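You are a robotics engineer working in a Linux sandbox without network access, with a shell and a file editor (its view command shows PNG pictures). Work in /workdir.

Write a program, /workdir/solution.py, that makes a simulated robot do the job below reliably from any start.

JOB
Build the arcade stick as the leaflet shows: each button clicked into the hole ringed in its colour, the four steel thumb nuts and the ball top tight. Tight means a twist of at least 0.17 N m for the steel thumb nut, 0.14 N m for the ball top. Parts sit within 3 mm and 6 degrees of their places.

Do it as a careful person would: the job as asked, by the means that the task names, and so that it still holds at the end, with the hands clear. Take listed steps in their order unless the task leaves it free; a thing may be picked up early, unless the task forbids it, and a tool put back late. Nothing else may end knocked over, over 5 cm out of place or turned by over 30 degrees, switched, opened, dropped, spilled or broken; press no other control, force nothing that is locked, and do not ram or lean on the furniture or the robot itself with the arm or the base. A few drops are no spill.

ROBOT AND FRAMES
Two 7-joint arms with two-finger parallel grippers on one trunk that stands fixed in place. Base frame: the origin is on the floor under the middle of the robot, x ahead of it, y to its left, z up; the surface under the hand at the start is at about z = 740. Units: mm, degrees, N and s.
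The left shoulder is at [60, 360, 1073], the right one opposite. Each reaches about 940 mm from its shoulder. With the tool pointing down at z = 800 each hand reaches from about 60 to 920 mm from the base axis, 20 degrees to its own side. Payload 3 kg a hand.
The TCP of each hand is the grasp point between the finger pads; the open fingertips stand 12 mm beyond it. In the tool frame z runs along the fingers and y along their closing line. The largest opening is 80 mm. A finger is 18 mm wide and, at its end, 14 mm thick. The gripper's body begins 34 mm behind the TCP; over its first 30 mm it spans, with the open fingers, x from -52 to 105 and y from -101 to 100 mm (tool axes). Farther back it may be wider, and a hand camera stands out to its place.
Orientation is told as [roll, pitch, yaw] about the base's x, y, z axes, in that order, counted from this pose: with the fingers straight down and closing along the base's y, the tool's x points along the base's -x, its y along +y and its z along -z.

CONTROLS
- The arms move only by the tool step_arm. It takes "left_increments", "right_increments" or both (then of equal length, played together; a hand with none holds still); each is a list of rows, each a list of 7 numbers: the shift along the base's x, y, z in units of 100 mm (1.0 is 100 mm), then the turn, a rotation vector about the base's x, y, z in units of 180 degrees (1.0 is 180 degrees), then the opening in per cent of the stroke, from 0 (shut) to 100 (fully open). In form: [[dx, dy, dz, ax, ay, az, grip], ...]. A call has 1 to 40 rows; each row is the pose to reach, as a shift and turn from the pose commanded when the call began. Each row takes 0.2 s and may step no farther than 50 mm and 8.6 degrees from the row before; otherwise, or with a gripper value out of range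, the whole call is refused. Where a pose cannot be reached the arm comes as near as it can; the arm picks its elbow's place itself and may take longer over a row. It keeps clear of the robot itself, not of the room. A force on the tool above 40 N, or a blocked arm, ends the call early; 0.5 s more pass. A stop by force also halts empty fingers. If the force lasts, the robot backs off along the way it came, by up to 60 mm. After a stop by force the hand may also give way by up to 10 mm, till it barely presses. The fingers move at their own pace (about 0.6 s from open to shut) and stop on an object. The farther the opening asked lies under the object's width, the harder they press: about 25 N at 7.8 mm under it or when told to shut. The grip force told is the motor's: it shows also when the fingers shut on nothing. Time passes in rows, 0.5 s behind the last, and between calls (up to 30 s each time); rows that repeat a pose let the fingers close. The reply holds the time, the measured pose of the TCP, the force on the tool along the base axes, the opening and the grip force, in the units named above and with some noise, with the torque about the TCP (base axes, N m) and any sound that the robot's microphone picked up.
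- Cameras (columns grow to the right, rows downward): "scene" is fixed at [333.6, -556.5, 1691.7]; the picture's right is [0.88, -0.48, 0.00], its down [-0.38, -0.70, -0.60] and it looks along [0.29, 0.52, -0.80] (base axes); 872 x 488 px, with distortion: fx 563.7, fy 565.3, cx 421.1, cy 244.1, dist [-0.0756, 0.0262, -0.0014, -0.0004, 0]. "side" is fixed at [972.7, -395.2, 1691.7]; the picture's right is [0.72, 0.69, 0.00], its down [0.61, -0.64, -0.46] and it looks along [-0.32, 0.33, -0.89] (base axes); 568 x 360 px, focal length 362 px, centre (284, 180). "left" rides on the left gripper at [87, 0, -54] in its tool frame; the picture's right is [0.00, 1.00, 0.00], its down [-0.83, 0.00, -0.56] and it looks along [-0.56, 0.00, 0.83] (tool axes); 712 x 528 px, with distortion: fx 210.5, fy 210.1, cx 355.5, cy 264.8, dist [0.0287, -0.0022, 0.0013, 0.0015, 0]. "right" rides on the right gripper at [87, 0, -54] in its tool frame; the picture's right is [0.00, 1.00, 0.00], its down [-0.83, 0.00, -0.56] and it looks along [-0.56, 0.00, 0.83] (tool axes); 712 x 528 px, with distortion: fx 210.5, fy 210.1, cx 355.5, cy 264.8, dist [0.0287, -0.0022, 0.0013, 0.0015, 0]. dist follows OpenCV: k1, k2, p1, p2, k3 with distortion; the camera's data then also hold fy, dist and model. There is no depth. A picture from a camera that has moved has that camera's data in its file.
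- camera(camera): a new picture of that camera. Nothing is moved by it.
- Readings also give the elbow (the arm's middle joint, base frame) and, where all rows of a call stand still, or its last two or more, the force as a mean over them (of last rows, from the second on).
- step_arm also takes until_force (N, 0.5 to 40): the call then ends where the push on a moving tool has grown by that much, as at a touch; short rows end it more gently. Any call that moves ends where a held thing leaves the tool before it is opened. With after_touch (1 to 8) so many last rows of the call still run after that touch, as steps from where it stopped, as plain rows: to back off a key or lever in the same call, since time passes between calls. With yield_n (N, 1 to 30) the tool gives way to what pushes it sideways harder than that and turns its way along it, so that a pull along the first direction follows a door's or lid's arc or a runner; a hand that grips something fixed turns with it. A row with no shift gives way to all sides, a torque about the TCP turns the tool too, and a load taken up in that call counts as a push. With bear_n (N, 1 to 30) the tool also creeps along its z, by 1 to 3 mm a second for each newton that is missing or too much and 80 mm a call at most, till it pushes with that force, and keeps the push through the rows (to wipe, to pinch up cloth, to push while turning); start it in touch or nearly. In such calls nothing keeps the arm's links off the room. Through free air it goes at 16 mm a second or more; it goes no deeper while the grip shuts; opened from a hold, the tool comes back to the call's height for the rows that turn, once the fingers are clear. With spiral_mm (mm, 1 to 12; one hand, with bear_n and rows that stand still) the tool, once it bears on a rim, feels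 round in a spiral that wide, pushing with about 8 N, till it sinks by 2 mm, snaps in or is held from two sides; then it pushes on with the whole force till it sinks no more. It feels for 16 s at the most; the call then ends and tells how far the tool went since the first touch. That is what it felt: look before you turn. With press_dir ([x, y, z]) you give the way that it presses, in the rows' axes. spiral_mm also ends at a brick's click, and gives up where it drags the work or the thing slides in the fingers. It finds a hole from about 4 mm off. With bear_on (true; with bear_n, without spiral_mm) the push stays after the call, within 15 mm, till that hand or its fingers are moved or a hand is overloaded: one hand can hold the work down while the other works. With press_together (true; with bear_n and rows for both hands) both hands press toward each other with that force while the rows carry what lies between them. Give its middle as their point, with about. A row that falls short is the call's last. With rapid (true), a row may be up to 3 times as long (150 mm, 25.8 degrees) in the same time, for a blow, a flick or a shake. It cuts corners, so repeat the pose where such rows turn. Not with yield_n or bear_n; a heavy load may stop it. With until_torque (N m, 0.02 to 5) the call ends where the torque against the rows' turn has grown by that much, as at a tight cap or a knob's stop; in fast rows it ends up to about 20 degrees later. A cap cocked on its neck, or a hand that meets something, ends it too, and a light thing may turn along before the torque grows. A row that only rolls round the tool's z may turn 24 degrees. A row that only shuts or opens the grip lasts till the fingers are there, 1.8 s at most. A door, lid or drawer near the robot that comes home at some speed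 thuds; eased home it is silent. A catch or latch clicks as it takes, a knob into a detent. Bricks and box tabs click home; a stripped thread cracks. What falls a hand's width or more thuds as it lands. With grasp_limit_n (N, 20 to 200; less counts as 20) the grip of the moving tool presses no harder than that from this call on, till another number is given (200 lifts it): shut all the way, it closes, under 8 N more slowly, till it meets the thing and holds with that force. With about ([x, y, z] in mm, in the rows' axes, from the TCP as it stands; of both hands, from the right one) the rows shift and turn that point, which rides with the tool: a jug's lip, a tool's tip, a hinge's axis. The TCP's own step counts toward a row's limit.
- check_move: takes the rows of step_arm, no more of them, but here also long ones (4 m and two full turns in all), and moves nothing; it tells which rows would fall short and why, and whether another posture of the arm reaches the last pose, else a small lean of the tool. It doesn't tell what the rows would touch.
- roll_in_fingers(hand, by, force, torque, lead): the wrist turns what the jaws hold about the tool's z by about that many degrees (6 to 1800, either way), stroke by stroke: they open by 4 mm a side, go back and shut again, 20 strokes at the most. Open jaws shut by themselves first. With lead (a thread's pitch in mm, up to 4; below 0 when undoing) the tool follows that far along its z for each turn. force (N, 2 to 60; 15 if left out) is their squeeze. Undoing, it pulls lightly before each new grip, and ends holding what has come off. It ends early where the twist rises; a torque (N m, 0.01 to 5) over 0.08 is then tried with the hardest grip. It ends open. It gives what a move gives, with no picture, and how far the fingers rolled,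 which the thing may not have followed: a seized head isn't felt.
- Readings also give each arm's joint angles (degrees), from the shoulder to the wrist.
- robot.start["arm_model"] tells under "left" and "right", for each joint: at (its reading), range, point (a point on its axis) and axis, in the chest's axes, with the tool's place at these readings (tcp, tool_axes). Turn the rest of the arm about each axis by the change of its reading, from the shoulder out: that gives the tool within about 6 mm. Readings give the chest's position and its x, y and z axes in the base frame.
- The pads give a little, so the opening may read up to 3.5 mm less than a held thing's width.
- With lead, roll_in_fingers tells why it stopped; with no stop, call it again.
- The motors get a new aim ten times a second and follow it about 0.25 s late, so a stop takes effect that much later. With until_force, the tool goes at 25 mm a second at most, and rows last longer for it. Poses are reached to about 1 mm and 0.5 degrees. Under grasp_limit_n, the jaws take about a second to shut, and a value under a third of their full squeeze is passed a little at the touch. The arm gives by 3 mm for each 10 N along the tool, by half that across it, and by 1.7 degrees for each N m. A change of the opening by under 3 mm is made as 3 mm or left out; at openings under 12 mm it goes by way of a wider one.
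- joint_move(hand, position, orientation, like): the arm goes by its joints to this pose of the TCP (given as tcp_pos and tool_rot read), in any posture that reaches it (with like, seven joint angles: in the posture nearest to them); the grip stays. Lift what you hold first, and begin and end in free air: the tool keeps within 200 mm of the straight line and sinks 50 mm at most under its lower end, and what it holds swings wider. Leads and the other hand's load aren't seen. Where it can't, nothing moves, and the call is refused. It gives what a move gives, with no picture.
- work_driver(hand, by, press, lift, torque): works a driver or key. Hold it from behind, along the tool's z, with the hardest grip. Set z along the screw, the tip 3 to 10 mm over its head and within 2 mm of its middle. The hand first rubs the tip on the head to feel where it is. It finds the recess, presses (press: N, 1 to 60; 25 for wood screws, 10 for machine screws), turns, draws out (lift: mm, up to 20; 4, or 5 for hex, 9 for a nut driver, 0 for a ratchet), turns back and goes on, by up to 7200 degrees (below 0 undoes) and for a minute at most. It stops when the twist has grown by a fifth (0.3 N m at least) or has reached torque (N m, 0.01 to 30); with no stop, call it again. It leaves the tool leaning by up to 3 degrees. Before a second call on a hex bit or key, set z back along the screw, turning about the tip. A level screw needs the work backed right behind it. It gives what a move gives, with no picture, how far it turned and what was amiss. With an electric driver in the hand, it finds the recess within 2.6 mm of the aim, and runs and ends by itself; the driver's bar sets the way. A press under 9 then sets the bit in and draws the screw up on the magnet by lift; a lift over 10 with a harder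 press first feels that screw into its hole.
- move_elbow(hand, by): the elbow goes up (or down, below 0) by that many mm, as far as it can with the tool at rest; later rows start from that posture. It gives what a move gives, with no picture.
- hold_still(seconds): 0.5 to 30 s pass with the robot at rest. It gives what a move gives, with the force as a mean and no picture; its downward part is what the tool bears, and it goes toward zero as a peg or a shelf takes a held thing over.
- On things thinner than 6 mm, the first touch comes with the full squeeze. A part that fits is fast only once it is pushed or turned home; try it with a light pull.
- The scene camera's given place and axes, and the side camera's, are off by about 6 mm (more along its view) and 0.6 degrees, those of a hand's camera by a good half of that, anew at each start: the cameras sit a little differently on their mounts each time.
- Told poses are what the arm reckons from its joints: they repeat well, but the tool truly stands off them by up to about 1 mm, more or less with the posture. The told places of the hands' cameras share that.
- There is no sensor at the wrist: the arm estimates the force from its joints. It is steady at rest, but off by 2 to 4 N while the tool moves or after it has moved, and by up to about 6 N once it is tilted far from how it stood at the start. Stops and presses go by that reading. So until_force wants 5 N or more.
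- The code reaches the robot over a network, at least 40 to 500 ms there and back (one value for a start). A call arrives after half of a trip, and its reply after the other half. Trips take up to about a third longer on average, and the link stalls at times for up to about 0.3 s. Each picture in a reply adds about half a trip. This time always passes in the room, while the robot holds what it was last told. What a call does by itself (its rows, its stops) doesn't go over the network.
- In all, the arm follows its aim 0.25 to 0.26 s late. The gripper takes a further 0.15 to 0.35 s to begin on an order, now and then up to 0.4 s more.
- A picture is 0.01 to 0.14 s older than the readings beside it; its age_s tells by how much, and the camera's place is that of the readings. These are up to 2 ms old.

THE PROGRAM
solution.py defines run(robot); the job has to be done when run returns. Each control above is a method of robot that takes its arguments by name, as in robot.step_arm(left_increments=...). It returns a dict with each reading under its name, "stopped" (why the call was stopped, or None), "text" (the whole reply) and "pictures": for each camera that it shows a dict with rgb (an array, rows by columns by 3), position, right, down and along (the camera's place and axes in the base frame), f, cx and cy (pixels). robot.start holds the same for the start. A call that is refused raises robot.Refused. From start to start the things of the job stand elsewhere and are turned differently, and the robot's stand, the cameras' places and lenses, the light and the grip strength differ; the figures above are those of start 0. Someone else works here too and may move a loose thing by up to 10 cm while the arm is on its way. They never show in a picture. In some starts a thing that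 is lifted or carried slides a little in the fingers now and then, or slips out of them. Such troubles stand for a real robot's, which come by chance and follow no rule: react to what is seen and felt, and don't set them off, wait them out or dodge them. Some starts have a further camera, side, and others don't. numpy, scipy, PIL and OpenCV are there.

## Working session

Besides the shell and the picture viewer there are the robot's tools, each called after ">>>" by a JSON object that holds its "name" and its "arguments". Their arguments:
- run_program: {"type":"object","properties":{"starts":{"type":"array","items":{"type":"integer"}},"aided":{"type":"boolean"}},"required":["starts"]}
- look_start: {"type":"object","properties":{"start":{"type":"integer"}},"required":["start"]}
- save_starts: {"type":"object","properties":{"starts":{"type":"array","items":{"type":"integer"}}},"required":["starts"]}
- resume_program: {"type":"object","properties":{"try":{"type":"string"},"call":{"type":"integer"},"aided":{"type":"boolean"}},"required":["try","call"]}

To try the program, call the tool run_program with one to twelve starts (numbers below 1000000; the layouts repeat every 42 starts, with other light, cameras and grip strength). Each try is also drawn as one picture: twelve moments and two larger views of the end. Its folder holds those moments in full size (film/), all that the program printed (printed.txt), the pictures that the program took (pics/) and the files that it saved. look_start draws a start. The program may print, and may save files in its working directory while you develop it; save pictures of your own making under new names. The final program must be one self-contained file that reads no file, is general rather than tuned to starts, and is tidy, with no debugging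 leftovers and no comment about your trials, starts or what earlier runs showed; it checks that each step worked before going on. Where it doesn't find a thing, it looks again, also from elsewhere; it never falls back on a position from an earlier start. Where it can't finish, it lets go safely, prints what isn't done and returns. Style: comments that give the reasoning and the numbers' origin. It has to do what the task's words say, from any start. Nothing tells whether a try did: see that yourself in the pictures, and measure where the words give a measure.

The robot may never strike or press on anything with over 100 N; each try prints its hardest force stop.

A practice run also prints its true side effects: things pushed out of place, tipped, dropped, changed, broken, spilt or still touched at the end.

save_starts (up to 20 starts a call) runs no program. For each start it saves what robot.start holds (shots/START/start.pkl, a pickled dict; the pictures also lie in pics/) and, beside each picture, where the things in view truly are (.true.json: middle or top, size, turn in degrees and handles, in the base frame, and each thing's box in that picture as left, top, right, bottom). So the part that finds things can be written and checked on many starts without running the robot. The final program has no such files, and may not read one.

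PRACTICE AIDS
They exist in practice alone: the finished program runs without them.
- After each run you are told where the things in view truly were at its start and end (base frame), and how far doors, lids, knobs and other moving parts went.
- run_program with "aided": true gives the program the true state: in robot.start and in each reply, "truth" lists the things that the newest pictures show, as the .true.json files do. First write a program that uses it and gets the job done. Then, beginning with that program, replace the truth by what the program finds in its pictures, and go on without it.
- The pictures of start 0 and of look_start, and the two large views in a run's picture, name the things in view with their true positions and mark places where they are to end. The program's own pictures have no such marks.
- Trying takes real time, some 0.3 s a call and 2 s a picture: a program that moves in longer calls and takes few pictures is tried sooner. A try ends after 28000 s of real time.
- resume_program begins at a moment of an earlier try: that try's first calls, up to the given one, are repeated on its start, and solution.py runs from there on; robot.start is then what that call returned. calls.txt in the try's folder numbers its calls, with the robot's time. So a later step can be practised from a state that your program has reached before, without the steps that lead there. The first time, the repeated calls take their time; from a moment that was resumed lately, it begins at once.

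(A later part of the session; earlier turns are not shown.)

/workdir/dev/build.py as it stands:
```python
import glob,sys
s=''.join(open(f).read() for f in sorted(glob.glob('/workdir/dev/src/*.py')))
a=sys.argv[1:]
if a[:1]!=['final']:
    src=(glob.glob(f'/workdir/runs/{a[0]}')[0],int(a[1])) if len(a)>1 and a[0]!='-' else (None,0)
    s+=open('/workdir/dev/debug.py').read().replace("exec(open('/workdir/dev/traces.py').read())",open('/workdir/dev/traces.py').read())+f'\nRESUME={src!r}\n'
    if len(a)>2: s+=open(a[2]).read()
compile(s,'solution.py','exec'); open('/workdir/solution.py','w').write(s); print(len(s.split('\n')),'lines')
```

```bash
cd /workdir/dev; cat src/h_job.py
```

```text
# ---------------------------------------------------------------- the job

@dataclasses.dataclass
class Seat:
    """A part's place, in the case's frame."""
    kind: Kind
    place: tuple
    entry: float            # height over the seat at which the part may first touch something
    yaws: tuple = ANY_YAW   # the turns that are as good
    thread: float = 0.0     # how far over the seat a thread takes it; the pitch is 1 mm


PANEL_Z = RIM_Z + PANEL_TOP
LEVER_Z = 6.0
TIP_Z = LEVER_Z + SHAFT_TOP
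HOVER = 20.0        # from this high a held part doesn't hide its place from the camera

# Where to try next when a part lands on an edge: the middle, then two rings round it.
FEELING = [(0.0, 0.0)] + [(radius * math.cos(angle), radius * math.sin(angle)) for radius, count in ((0.8, 6), (1.6, 10))
                          for angle in np.arange(count) * 2 * math.pi / count]


class Job(Bench):
    def __init__(self, robot):
        super().__init__(robot)
        self.rings = {}

    def built_part(self, kind):
        return next((part for part in self.built if part.kind is kind), None)

    def locate(self, view, arm, reach):
        """Fits the case, or the panel once that covers it, and moves all that is built with it."""
        base = self.built_part(PANEL) or self.built[0]
        screens = [part for part in self.built if part.kind not in (CASE, PANEL)]
        if arm.held:
            screens.append(Part(arm.held.kind, view.tool @ arm.held.pose))
        pose = slide(base.shape, base.pose, [view], reach, screens) if reach else base.pose
        pose, found = fit(base.shape, pose, [view], (2, 2, 1, 0.3, 0.3, 1), 4, screens)
        if found < 0.5:
            raise Trouble(f"the {base.kind.name} is not where it was")
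        moved = upright(*pose[:3, 3], yaw_of(pose)) @ inverse(base.pose)
        for part in self.built:
            part.pose = moved @ part.pose

    def seat_pose(self, seat, yaw):
        pose = self.built[0].pose @ upright(*seat.place, yaw)
        if seat.place[:2] == LEVER_HOLE and seat.kind is not LEVER:
            pose[:2, 3] = self.built_part(LEVER).pose[:2, 3]
        return pose

    def locate_shaft(self, view, arm):
        """The lever has some play in the case, so its shaft is sighted by itself."""
        lever = self.built_part(LEVER)
        screens = [part for part in self.built if part.kind not in (CASE, LEVER)]
        screens.append(Part(arm.held.kind, view.tool @ arm.held.pose))
        lever.pose, _ = fit(lever.shape, lever.pose, [view], (1.5, 1.5, 0, 0, 0, 0), 3, screens)

    def mount(self, seat):
        """Fetches a part, sets it in at its seat and checks that it is there."""
        targets = [self.seat_pose(seat, yaw) for yaw in seat.yaws]
        grasp = self.fetch(seat.kind, targets)
        arm, yaw = grasp.arm, yaw_of(inverse(self.built[0].pose) @ grasp.target)
        if seat.kind is PANEL:
            self.fixtures.append(Part(PANEL_REST, grasp.part.pose))
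        if seat.thread:     # begin with the wrist wound back as far as it goes
            yaw += YAW_PLAY - 2 - arm.twist(grasp.target @ grasp.hold)

        def tool_over(height):
            return raised(self.seat_pose(seat, yaw), height) @ inverse(arm.held.pose)

        view = self.peer(arm, tool_over(0), TRAVEL_Z if seat.kind is not PANEL else PEER_Z)
        self.check_held(arm, view)
        self.locate(view, arm, 6)
        over = tool_over(seat.entry + HOVER)
        arm.move(at_height(over, max(arm.aim[2], over[2, 3])), over, pace=15, rest=2)
        view = arm.look()
        self.check_held(arm, view)
        if seat.kind is not PANEL:
            self.locate(view, arm, 0)
        if seat.kind in (SLEEVE, WASHER, BALL):
            self.locate_shaft(view, arm)
        self.lower(arm, seat, tool_over(0))
        if seat.thread:
            self.screw(arm, seat)
        elif seat.kind.name.endswith("button"):
            self.click(arm, tool_over(0))
        self.let_go(arm, grasp.opening)
        self.built.append(Part(seat.kind, self.seat_pose(seat, yaw)))
        self.check_seated(arm)

    def check_held(self, arm, view):
        self.feel_held(arm)
        loose = 1.5 if arm.held.kind in (PANEL, BOARD) else 0.1
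        self.fit_held(arm, view, (1, 0.4, 0.2, loose / 3, loose, 1 if arm.held.kind.size[1] else 0))
        if arm.held.score < 0.4:
            raise Trouble(f"the {arm.held.kind.name} has shifted in the fingers")

    def lower(self, arm, seat, home):
        """Lets the held part down to its seat, and feels round where it lands on an edge."""
        height, rest = seat.entry + 2, seat.thread + (2 if seat.kind.name.endswith("button") else 0)
        if seat.kind is WASHER:
            rest = 4
        for x, y in FEELING:
            tool = home @ shift(x, y, 0)
            arm.settle(raised(tool, height))
            arm.touch(raised(tool, rest - 3 if seat.kind is not WASHER else rest), pace=1 if height - rest < 15 else 2)
            height = arm.told()[2, 3] - home[2, 3]
            if height < rest + 1.3:
                return
            height += 2
            arm.move(raised(tool, height))
        raise Trouble(f"the {seat.kind.name} does not go in")

    def click(self, arm, home):
        arm.touch(at_height(arm.pose, home[2, 3] - 10), force=18, pace=1.5)
        if "snap" not in arm.reply["text"]:
            raise Trouble("no click was heard")

    def screw(self, arm, seat):
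        start = arm.told() @ arm.held.pose
        back, sunk = inverse(arm.held.pose), 0.0
        travel = start[2, 3] - self.seat_pose(seat, 0)[2, 3]
        for stroke in range(10):
            def aim(angle, depth):
                return arm.aim_for(raised(start @ turn(0, 0, -angle), -min(depth, travel)) @ back)
            if stroke:
                arm.play([(arm.aim, arm.held_width + 7)] * 3 + [(aim(23 * k, sunk), arm.held_width + 7) for k in range(12, -1, -1)])
                arm.grip(0)
            arm.play([(aim(23 * k, sunk + 23 * k / 360), 0) for k in range(1, 14)])
            sunk += 299 / 360

    def check_seated(self, arm):
        part = self.built[-1]
        view = self.peer(arm, arm.pose, PEER_Z + 10)
        self.locate(view, arm, 4)

    def read_rings(self):
        """Which colour rings which big hole; the kit has two buttons of each."""
        arm, panel = self.at_work, self.built_part(PANEL)
        view = self.look_from(arm, *carry(panel.pose, [40, 0, 0])[:2] + [60, 0], 130, 0)
        self.locate(view, arm, 4)
        seen = [view.colours_at(carry(panel.pose, circle(x, y, PANEL_TOP, 16.5)[0])) for x, y in BIG_HOLES]
        colours = 2 * list(BUTTONS)
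        _, picks = linear_sum_assignment([[-np.mean(ring == colour) for colour in colours] for ring in seen])
        self.rings = {hole: BUTTONS[colours[pick]] for hole, pick in zip(BIG_HOLES, picks)}

    def recover(self):
        arm = self.at_work
        if arm.held:
            spot = self.free_spot(arm.held)
            rest = upright(*spot, TABLE_Z, yaw_of(arm.pose @ arm.held.pose))
            self.put_down(arm, rest @ inverse(arm.held.pose), arm.held_width + 10)
        else:
            arm.grip(min(80, max(arm.opening, float(arm.read("grip_width")) + 8)))
        self.search()

    def insist(self, seat):
        for _ in range(3):
            try:
                return self.mount(seat)
            except Trouble as trouble:
                print(f"{seat.kind.name}: {trouble}; trying again")
                self.recover()
        raise Trouble(f"the {seat.kind.name} could not be set in")

    def build(self):
        self.survey()
        self.insist(Seat(BOARD, (45, -5, 14), 6, (0,)))
        self.insist(Seat(LEVER, (*LEVER_HOLE, LEVER_Z), 10, (0, 90, 180, 270)))
        self.insist(Seat(PANEL, (0, 0, RIM_Z), STUD_TOP - RIM_Z, (0,)))
        self.read_rings()
        for stud in STUDS:
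            self.insist(Seat(NUT, (*stud, PANEL_Z), STUD_TOP - PANEL_Z, thread=6.1))
        for hole in BIG_HOLES + SMALL_HOLES:
            self.insist(Seat(self.rings.get(hole, SMALL_BUTTON), (*hole, PANEL_Z - 22.6), 22))
        self.insist(Seat(SLEEVE, (*LEVER_HOLE, 43.6), TIP_Z - 43.6))
        self.insist(Seat(WASHER, (*LEVER_HOLE, PANEL_Z), TIP_Z - PANEL_Z))
        self.insist(Seat(BALL, (*LEVER_HOLE, TIP_Z - 8), 8, thread=5.6))


def run(robot):
    job = Job(robot)
    try:
        job.build()
    except Trouble as trouble:
        print(f"Not done: {trouble}")
    job.park(job.at_work)
```

```bash
cd /workdir/dev; cat debug.py traces.py; cat replay.py lib.py; python3 build.py; ls; ls ../runs | tail -20
```

```text
# ================= DEBUG (dev only)
import pickle, sys, time, traceback, os
np.set_printoptions(precision=2,suppress=True,linewidth=220)
def pp(T): return f'({T[0,3]:.1f},{T[1,3]:.1f},{T[2,3]:.1f}) y{yaw_of(T if T[2,2]>0 else T@DOWN):.1f} t{tilt_of(T if T[2,2]>0 else T@DOWN):.1f}'
class Done(Exception): pass
class Tape:
    """logs the calls; the first ones may be answered from an earlier run's log"""
    def __init__(s,robot,src=None,upto=0):
        s.r=robot; s.src=src; s.upto=upto; s.Refused=robot.Refused if robot else RuntimeError
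        s.old=pickle.load(open(src+'/log.pkl','rb')) if src else None
        s.start=s.fill(0) if src else robot.start
        s.log=[('start',{},s.old[0][2] if src else s.strip(s.start,0))]
    def strip(s,r,n):
        r=dict(r); r['pictures']={k:{**{a:b for a,b in p.items() if a!='rgb'},'file':f'{os.getcwd()}/pics/{n:03d}_{k}.png'} for k,p in r.get('pictures',{}).items()}; return r
    def fill(s,n):
        r=dict(s.old[n][2]); r['pictures']={k:{**p,'rgb':s.load(n,p) if n else None} for k,p in r['pictures'].items()}; return r
    def load(s,n,p):
        import glob
        d=os.path.dirname(p['file']); mine=[i for i,(a,_,r) in enumerate(s.old) if a=='camera' and os.path.dirname(next(iter(r['pictures'].values()))['file'])==d]
        fs=sorted(glob.glob(d+'/*.png'),key=lambda f:int(os.path.basename(f).split('_')[0]))
        return cv2.imread(fs[len(fs)-len(mine)+mine.index(n)])[...,::-1]
    def __getattr__(s,name):
        def g(**k):
            n=len(s.log)
            if s.src and n<=s.upto:
                if n>=len(s.old): raise Done('end of tape')
                if s.old[n][0]!=name: raise Done(f'tape differs at {n}: {s.old[n][0]} vs {name}')
                s.log.append(s.old[n]); return s.fill(n)
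            if s.r is None: raise Done('end')
            r=getattr(s.r,name)(**k); s.log.append((name,k,s.strip(r,n)))
            if r.get('stopped') and 'until_force' not in k and 'until_torque' not in k: say('STOP',name,r['stopped'])
            return r
        return g
TAPE=None; TRACE=[]
def say(*a):
    t=next(r['time_s'] for _,_,r in TAPE.log[::-1] if 'time_s' in r)
    TRACE.append(f'{len(TAPE.log)-1} {t:.0f}s '+' '.join(str(x) for x in a))
    if ECHO: print(TRACE[-1])
ECHO=False
def trace(owner,name,show):
    if not hasattr(owner,name): return
    f=getattr(owner,name)
    def g(*a,**k):
        try: r=f(*a,**k)
        except Trouble as e: say(name,'TROUBLE',e); raise
        try:
            t=show(r,*a,**k)
            if t: say(name,t)
        except Exception as e: say(name,'trace error',repr(e))
        return r
    setattr(owner,name,g)
exec(open('/workdir/dev/traces.py').read())
_run=run
def run(robot,src=None,upto=0):
    global TAPE
    TAPE=Tape(robot,src or RESUME[0],upto or RESUME[1]); t0=time.time()
    try: _run(TAPE)
    except Done as e: say('DONE',e)
    except Exception: print(traceback.format_exc()[-200:]); say(traceback.format_exc())
    finally:
        if robot:
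            pickle.dump(TAPE.log,open('log.pkl','wb')); open('trace.txt','w').write('\n'.join(TRACE)+'\n')
            print('calls',len(TAPE.log),'real',round(time.time()-t0),'cpu',round(time.process_time()))
trace(Bench,'survey',lambda r,s:'case '+pp(s.built[0].pose)+' mounts '+' '.join(str(a.mount[:3,3])+str(rotvec_of(a.mount@inverse(a.told_mount))) for a in s.arms))
trace(Bench,'take_stock',lambda r,s,*a:'; '.join(f'{p.kind.name[:6]} {p.pose[0,3]:.0f},{p.pose[1,3]:.0f} {p.score:.2f}' for p in s.loose)+' MISSING '+str([k.name for k in KINDS if k.count>sum(p.kind is k for p in s.loose+s.built+s.fixtures)]))
trace(Bench,'best_grasp',lambda g,s,parts,targets=None,ignored=():f'{parts[0].kind.name} mounting={bool(targets)} '+(f'{g.arm.name} cost {g.cost:.1f} w{g.width:.1f} at {pp(g.part.pose@g.hold)} to {pp(g.target@g.hold)}' if g else 'none'))
trace(Bench,'follow',lambda r,s,p,v,reach:pp(p.pose)+f' {LAST[0].score:.2f} {r}')
LAST=[None]
_ex=examine
def examine(*a,**k):
    LAST[0]=_ex(*a,**k); return LAST[0]
trace(Bench,'fit_held',lambda r,s,a,*x,**k:f'{a.held.pose[:3,3]} {rotvec_of(a.held.pose@DOWN)} {a.held.score:.2f} w{a.read("grip_width")} f{a.read("finger_force")}')
trace(Job,'locate',lambda r,s,*a,**k:pp(s.built[0].pose))
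trace(Job,'locate_shaft',lambda r,s,*a,**k:str(carry(inverse(s.built[0].pose),s.built_part(LEVER).pose[:3,3])))
trace(Arm,'touch',lambda r,a,*x,**k:f'left {r:.1f} {pp(a.told())} F{a.read("contact_force")} {"stop" if a.reply["stopped"] else ""} '+' '.join(l for l in a.reply['text'].split('\n') if 'heard' in l))
for _n in ('mount','lower','click','screw','put_down','pick'): trace(Job if hasattr(Job,_n) and _n in Job.__dict__ else Bench,_n,lambda r,*a,**k:'ok')
trace(Job,'read_rings',lambda r,s:str([k.name[:3] for k in s.rings.values()]))
trace(Arm,'can_follow',lambda r,a,p:'' if r else 'NO '+TAPE.log[-1][2]['text'][:120])
"""from replay import *; J=replay('027_start0',upto) -> Job object at that call (offline)"""
import sys,glob
sys.path.insert(0,'/workdir/dev')
from lib import *
import lib
_g=lib.__dict__
exec(compile(open('/workdir/dev/debug.py').read(),'debug','exec'),_g)
_g['RESUME']=(None,0)
JOBS=[]; VIEWS={}
_init=Job.__init__
def _i(s,*a): _init(s,*a); JOBS.append(s)
Job.__init__=_i
_look=Arm.look
def _l(s):
    v=_look(s); VIEWS[len(_g['TAPE'].log)-1]=v; return v
Arm.look=_l
def replay(run,upto=10**6,echo=False):
    _g['ECHO']=echo; _g['TRACE'].clear(); VIEWS.clear()
    _g['run'](None,glob.glob('/workdir/runs/'+run)[0],upto); return JOBS[-1]
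def trace_lines(): return _g['TRACE']
Tape=_g['Tape']
"""dev helper: executes the source modules in one namespace"""
import glob,pickle,sys,time,json
for _f in sorted(glob.glob('/workdir/dev/src/*.py')): exec(compile(open(_f).read(),_f,'exec'))
if 'finger_shape' not in globals(): exec(open('/tmp/fs.py').read())
np.set_printoptions(precision=2,suppress=True,linewidth=200)
def told_tool(r,h):
    T=shift(*r[h+'_tcp_pos']); T[:3,:3]=Rotation.from_euler('xyz',r[h+'_tool_rot'],degrees=True).as_matrix()@np.diag([-1.,1,-1]); return T
def loadviews(d,by='tool'):
    log=pickle.load(open(d+'/log.pkl','rb')); V=[]; st=log[0][2]; tint={}
    M={h:inverse(told_tool(st,h))@camera_pose(st['pictures'][h]) for h in ('left','right')}
    for i,(n,k,r) in enumerate(log):
        if 'left_tcp_pos' in r: last=r
        if n=='camera':
            h=k['camera']; pic=r['pictures'][h]
            v=View(pic,told_tool(last,h) if by=='tool' else camera_pose(pic)@inverse(M[h]),M[h],last[h+'_grip_width'],tint.get(h)); tint[h]=v.table_tint; v.hand=h; v.pic=pic; v.call=i; V.append(v)
    return V,M
def save(im,f='m'): cv2.imwrite(f'/workdir/pics/{f}.png',np.ascontiguousarray(im[...,::-1]))
def draw(v,P,k=3,pad=15,col=(0,255,255),g=0.7,box=None,r=0.8):
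    uv=v.project(P)
    x0,y0,x1,y1=box or (max(0,int(uv[:,0].min())-pad),max(0,int(uv[:,1].min())-pad),min(712,int(uv[:,0].max())+pad),min(528,int(uv[:,1].max())+pad))
    im=cv2.resize((255*(v.rgb[y0:y1,x0:x1]/255.)**g).astype(np.uint8),None,fx=k,fy=k,interpolation=cv2.INTER_CUBIC)
    for u in uv-(x0,y0): cv2.circle(im,tuple(int(a) for a in np.clip((u*k+(k-1)/2)*16,-1e5,1e5)),int(16*r),col,-1,cv2.LINE_AA,4)
    return np.ascontiguousarray(im[::-1,::-1])
def tile(ims,W=1400):
    rows=[[]];x=0
    for im in ims:
        im=im[:,:W]
        if x+im.shape[1]>W: rows.append([]);x=0
        rows[-1].append(im);x+=im.shape[1]+2
    out=[]
    for r in rows:
        H=max(i.shape[0] for i in r); o=np.zeros((H+2,W,3),np.uint8);x=0
        for i in r: o[:i.shape[0],x:x+i.shape[1]]=i; x+=i.shape[1]+2
        out.append(o)
    return np.vstack(out)
def label(im,t):
    im=np.ascontiguousarray(im); cv2.putText(im,str(t),(2,12),0,0.42,(0,0,0),3); cv2.putText(im,str(t),(2,12),0,0.42,(255,255,0),1); return im
def truth(s):
    out={}
    for f in sorted(glob.glob(f'/workdir/shots/{s%42}/pics/*.true.json')):
        for t in json.load(open(f))['things']: out[(t['name'],tuple(t['centre']))]=t
    return list(out.values())
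def pp(T): return f'({T[0,3]:.1f},{T[1,3]:.1f},{T[2,3]:.1f}) yaw {yaw_of(T):.1f} tilt {tilt_of(T):.1f}'
PAL=np.array([(200,190,150),(255,0,0),(255,255,0),(0,60,255),(0,0,0),(255,255,255),(160,90,20),(120,0,120)],np.uint8)
1637 lines
__pycache__
base0.py
base1.py
build.py
debug.py
e1.py
ed.py
fix0L.npy
fix0R.npy
grip.txt
hdr.py
lib.py
m1.py
m2.py
m3.py
m4.py
m5.py
m6.py
mkj.py
replay.py
src
t.py
t10.py
t11.py
t12.py
t13.py
t2.py
t3.py
t4.py
t5.py
t6.py
t7.py
t8.py
t9.py
t_feas.py
t_find.py
t_layout.py
t_leaf.py
t_plan.py
traces.py
view.py
vis0.py
x1.py
x2.py
020_start0
021_start0
022_start0
023_start0
024_start0
025_start10
025_start12
025_start13
025_start4
025_start41
025_start5
025_start7
025_start9
027_start0
028_start0
028_start5
029_start0
030_start0
031_start0
032_start0
```

>>> {"name": "run_program", "arguments": {"starts": [0,5,41,7]}}

```text
start 0: the program ran to its end; ended at 566 s after 274 calls; force stops 0; side effects: none; picture: runs/033_start0/film.png
truly, at the start (base frame, mm): lever unit middle [780.0, 168.0, 780.0], turned -93.0 degrees; encoder board middle [819.0, 66.0, 759.0], turned 74.0 degrees; shaft sleeve middle [745.0, -236.0, 757.0], turned 2.0 degrees; dust washer middle [798.0, -54.0, 757.0], turned -91.0 degrees; control panel middle [640.0, 321.0, 768.0], turned -5.0 degrees; steel thumb nut middle [597.0, -183.0, 746.0], turned 176.0 degrees; steel thumb nut middle [502.0, -60.0, 746.0], turned 147.0 degrees; steel thumb nut middle [431.0, -184.0, 746.0], turned 165.0 degrees; steel thumb nut middle [450.0, -83.0, 746.0], turned -133.0 degrees; red arcade button middle [701.0, -300.0, 755.0], turned 42.0 degrees; yellow arcade button middle [667.0, -227.0, 755.0], turned -96.0 degrees; blue arcade button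 middle [831.0, -246.0, 755.0], turned 111.0 degrees; white arcade button middle [825.0, -371.0, 755.0], turned 86.0 degrees; blue arcade button middle [521.0, -289.0, 755.0], turned 172.0 degrees; white arcade button middle [731.0, -187.0, 755.0], turned 168.0 degrees; red arcade button middle [657.0, -134.0, 755.0], turned -95.0 degrees
truly, at the end (base frame, mm): lever unit middle [641.0, 127.0, 786.0], turned -90.0 degrees; encoder board middle [640.0, 5.0, 760.0], turned -90.0 degrees; shaft sleeve middle [745.0, -236.0, 757.0], turned 2.0 degrees; dust washer middle [798.0, -54.0, 757.0], turned -91.0 degrees; control panel middle [414.0, 40.0, 749.0], turned -90.0 degrees; steel thumb nut middle [597.0, -183.0, 746.0], turned 176.0 degrees; steel thumb nut middle [502.0, -60.0, 747.0], turned 147.0 degrees; steel thumb nut middle [431.0, -184.0, 746.0], turned 165.0 degrees; steel thumb nut middle [450.0, -83.0, 747.0], turned -133.0 degrees; red arcade button middle [701.0, -300.0, 755.0], turned 42.0 degrees; yellow arcade button middle [667.0, -227.0, 755.0], turned -96.0 degrees; blue arcade button middle [831.0, -246.0, 755.0], turned 111.0 degrees; white arcade button middle [825.0, -371.0, 755.0], turned 86.0 degrees; blue arcade button middle [521.0, -289.0, 755.0], turned 172.0 degrees; white arcade button middle [731.0, -187.0, 755.0], turned 168.0 degrees; red arcade button middle [657.0, -134.0, 755.0], turned -95.0 degrees
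panel: the panel has shifted in the fingers; trying again
panel: no loose panel is to be seen; trying again
panel: the right arm was stopped on its way: the arm fell short; trying again
Not done: the panel could not be set in
calls 275 real 302 cpu 64

start 5: the program ran to its end; ended at 272 s after 115 calls; force stops 0; side effects: none; picture: runs/033_start5/film.png
truly, at the start (base frame, mm): lever unit middle [748.0, 185.0, 780.0], turned -96.0 degrees; encoder board middle [796.0, 19.0, 761.0], turned -92.0 degrees; shaft sleeve middle [828.0, -156.0, 757.0], turned 8.0 degrees; dust washer middle [793.0, -92.0, 757.0], turned -92.0 degrees; control panel middle [683.0, 315.0, 768.0], turned 1.0 degrees; steel thumb nut middle [633.0, -365.0, 746.0], turned -121.0 degrees; steel thumb nut middle [438.0, -285.0, 746.0], turned -48.0 degrees; steel thumb nut middle [632.0, -190.0, 746.0], turned 92.0 degrees; steel thumb nut middle [632.0, -300.0, 746.0], turned -158.0 degrees; red arcade button middle [819.0, -434.0, 755.0], turned -109.0 degrees; yellow arcade button middle [422.0, -116.0, 755.0], turned -108.0 degrees; blue arcade button middle [608.0, -251.0, 755.0], turned 87.0 degrees; white arcade button middle [719.0, -293.0, 755.0], turned -152.0 degrees; blue arcade button middle [730.0, -206.0, 755.0], turned 61.0 degrees; white arcade button middle [506.0, -47.0, 755.0], turned -39.0 degrees; red arcade button middle [936.0, -346.0, 755.0], turned -20.0 degrees
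truly, at the end (base frame, mm): lever unit middle [748.0, 185.0, 780.0], turned -96.0 degrees; encoder board middle [796.0, 19.0, 761.0], turned -92.0 degrees; shaft sleeve middle [828.0, -156.0, 757.0], turned 8.0 degrees; dust washer middle [793.0, -92.0, 757.0], turned -92.0 degrees; control panel middle [683.0, 315.0, 768.0], turned 1.0 degrees; steel thumb nut middle [633.0, -365.0, 746.0], turned -121.0 degrees; steel thumb nut middle [438.0, -285.0, 746.0], turned -48.0 degrees; steel thumb nut middle [632.0, -190.0, 746.0], turned 92.0 degrees; steel thumb nut middle [632.0, -300.0, 746.0], turned -158.0 degrees; red arcade button middle [819.0, -434.0, 755.0], turned -109.0 degrees; yellow arcade button middle [422.0, -116.0, 755.0], turned -108.0 degrees; blue arcade button middle [608.0, -251.0, 755.0], turned 87.0 degrees; white arcade button middle [719.0, -293.0, 755.0], turned -152.0 degrees; blue arcade button middle [730.0, -206.0, 755.0], turned 61.0 degrees; white arcade button middle [506.0, -47.0, 755.0], turned -39.0 degrees; red arcade button middle [936.0, -346.0, 755.0], turned -20.0 degrees
board: there is no way to grasp the board; trying again
board: there is no way to grasp the board; trying again
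board: there is no way to grasp the board; trying again
Not done: the board could not be set in
calls 116 real 197 cpu 73

start 41: the program ran to its end; ended at 232 s after 234 calls; force stops 0; side effects: none; picture: runs/033_start41/film.png
truly, at the start (base frame, mm): lever unit middle [754.0, 152.0, 780.0], turned -27.0 degrees; encoder board middle [720.0, -136.0, 752.0], turned -91.0 degrees; shaft sleeve middle [609.0, -260.0, 757.0], turned 76.0 degrees; dust washer middle [750.0, -122.0, 757.0], turned -90.0 degrees; control panel middle [537.0, 279.0, 768.0], turned -22.0 degrees; steel thumb nut middle [525.0, -234.0, 746.0], turned 40.0 degrees; steel thumb nut middle [545.0, -377.0, 746.0], turned 106.0 degrees; steel thumb nut middle [623.0, -423.0, 746.0], turned -50.0 degrees; steel thumb nut middle [769.0, -214.0, 746.0], turned -140.0 degrees; red arcade button middle [660.0, -281.0, 755.0], turned 65.0 degrees; yellow arcade button middle [442.0, -189.0, 755.0], turned -164.0 degrees; blue arcade button middle [391.0, 16.0, 755.0], turned -123.0 degrees; white arcade button middle [591.0, -212.0, 755.0], turned -34.0 degrees; blue arcade button middle [377.0, -289.0, 755.0], turned -143.0 degrees; white arcade button middle [646.0, -349.0, 755.0], turned 168.0 degrees; red arcade button middle [711.0, -219.0, 755.0], turned -13.0 degrees
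truly, at the end (base frame, mm): lever unit middle [754.0, 152.0, 780.0], turned -27.0 degrees; encoder board middle [720.0, -136.0, 752.0], turned -91.0 degrees; shaft sleeve middle [609.0, -260.0, 757.0], turned 76.0 degrees; dust washer middle [750.0, -122.0, 757.0], turned -90.0 degrees; control panel middle [537.0, 279.0, 768.0], turned -22.0 degrees; steel thumb nut middle [525.0, -234.0, 746.0], turned 40.0 degrees; steel thumb nut middle [545.0, -377.0, 746.0], turned 106.0 degrees; steel thumb nut middle [623.0, -423.0, 746.0], turned -50.0 degrees; steel thumb nut middle [769.0, -214.0, 746.0], turned -140.0 degrees; red arcade button middle [660.0, -281.0, 755.0], turned 65.0 degrees; yellow arcade button middle [442.0, -189.0, 755.0], turned -164.0 degrees; blue arcade button middle [391.0, 16.0, 755.0], turned -123.0 degrees; white arcade button middle [591.0, -212.0, 755.0], turned -34.0 degrees; blue arcade button middle [377.0, -289.0, 755.0], turned -143.0 degrees; white arcade button middle [646.0, -349.0, 755.0], turned 168.0 degrees; red arcade button middle [711.0, -219.0, 755.0], turned -13.0 degrees
board: there is no way to grasp the board; trying again
Not done: the right arm was stopped on its way: the arm fell short
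^^^^^^^^^^
  File "solution.py", line 885, in move
    raise Trouble(f"the {self.name} arm was stopped on its way: {why}")
<run_path>.Trouble: the right arm was stopped on its way: the arm fell short

calls 235 real 236 cpu 71

start 7: the program ran to its end; ended at 302 s after 183 calls; force stops 0; side effects: none; picture: runs/033_start7/film.png
truly, at the start (base frame, mm): lever unit middle [751.0, 30.0, 780.0], turned -176.0 degrees; encoder board middle [744.0, -265.0, 762.0], turned -88.0 degrees; shaft sleeve middle [776.0, -420.0, 757.0], turned 64.0 degrees; dust washer middle [734.0, -230.0, 758.0], turned -90.0 degrees; control panel middle [625.0, 170.0, 768.0], turned 0.0 degrees; steel thumb nut middle [539.0, -391.0, 746.0], turned 18.0 degrees; steel thumb nut middle [551.0, -264.0, 746.0], turned 164.0 degrees; steel thumb nut middle [800.0, -375.0, 746.0], turned 65.0 degrees; steel thumb nut middle [878.0, -429.0, 746.0], turned 43.0 degrees; red arcade button middle [586.0, -317.0, 755.0], turned -41.0 degrees; yellow arcade button middle [567.0, -505.0, 755.0], turned -57.0 degrees; blue arcade button middle [434.0, -373.0, 755.0], turned 139.0 degrees; white arcade button middle [362.0, -443.0, 755.0], turned 13.0 degrees; blue arcade button middle [382.0, -143.0, 755.0], turned 16.0 degrees; white arcade button middle [803.0, -493.0, 755.0], turned 84.0 degrees; red arcade button middle [452.0, -203.0, 755.0], turned -11.0 degrees
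truly, at the end (base frame, mm): lever unit middle [751.0, 30.0, 780.0], turned -176.0 degrees; encoder board middle [364.0, 6.0, 762.0], turned -90.0 degrees; shaft sleeve middle [776.0, -420.0, 757.0], turned 64.0 degrees; dust washer middle [355.0, 41.0, 758.0], turned -91.0 degrees; control panel middle [625.0, 170.0, 768.0], turned 0.0 degrees; steel thumb nut middle [539.0, -391.0, 746.0], turned 18.0 degrees; steel thumb nut middle [551.0, -264.0, 746.0], turned 164.0 degrees; steel thumb nut middle [800.0, -375.0, 746.0], turned 65.0 degrees; steel thumb nut middle [878.0, -429.0, 746.0], turned 43.0 degrees; red arcade button middle [586.0, -317.0, 755.0], turned -41.0 degrees; yellow arcade button middle [567.0, -505.0, 755.0], turned -57.0 degrees; blue arcade button middle [434.0, -373.0, 755.0], turned 139.0 degrees; white arcade button middle [362.0, -443.0, 755.0], turned 13.0 degrees; blue arcade button middle [382.0, -143.0, 755.0], turned 16.0 degrees; white arcade button middle [803.0, -493.0, 755.0], turned 84.0 degrees; red arcade button middle [452.0, -203.0, 755.0], turned -11.0 degrees
board: the board does not go in; trying again
board: there is no way to grasp the board; trying again
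Not done: the right arm was stopped on its way: the arm fell short
^^^^^^^^^^
  File "solution.py", line 885, in move
    raise Trouble(f"the {self.name} arm was stopped on its way: {why}")
<run_path>.Trouble: the right arm was stopped on its way: the arm fell short

calls 184 real 234 cpu 71
```

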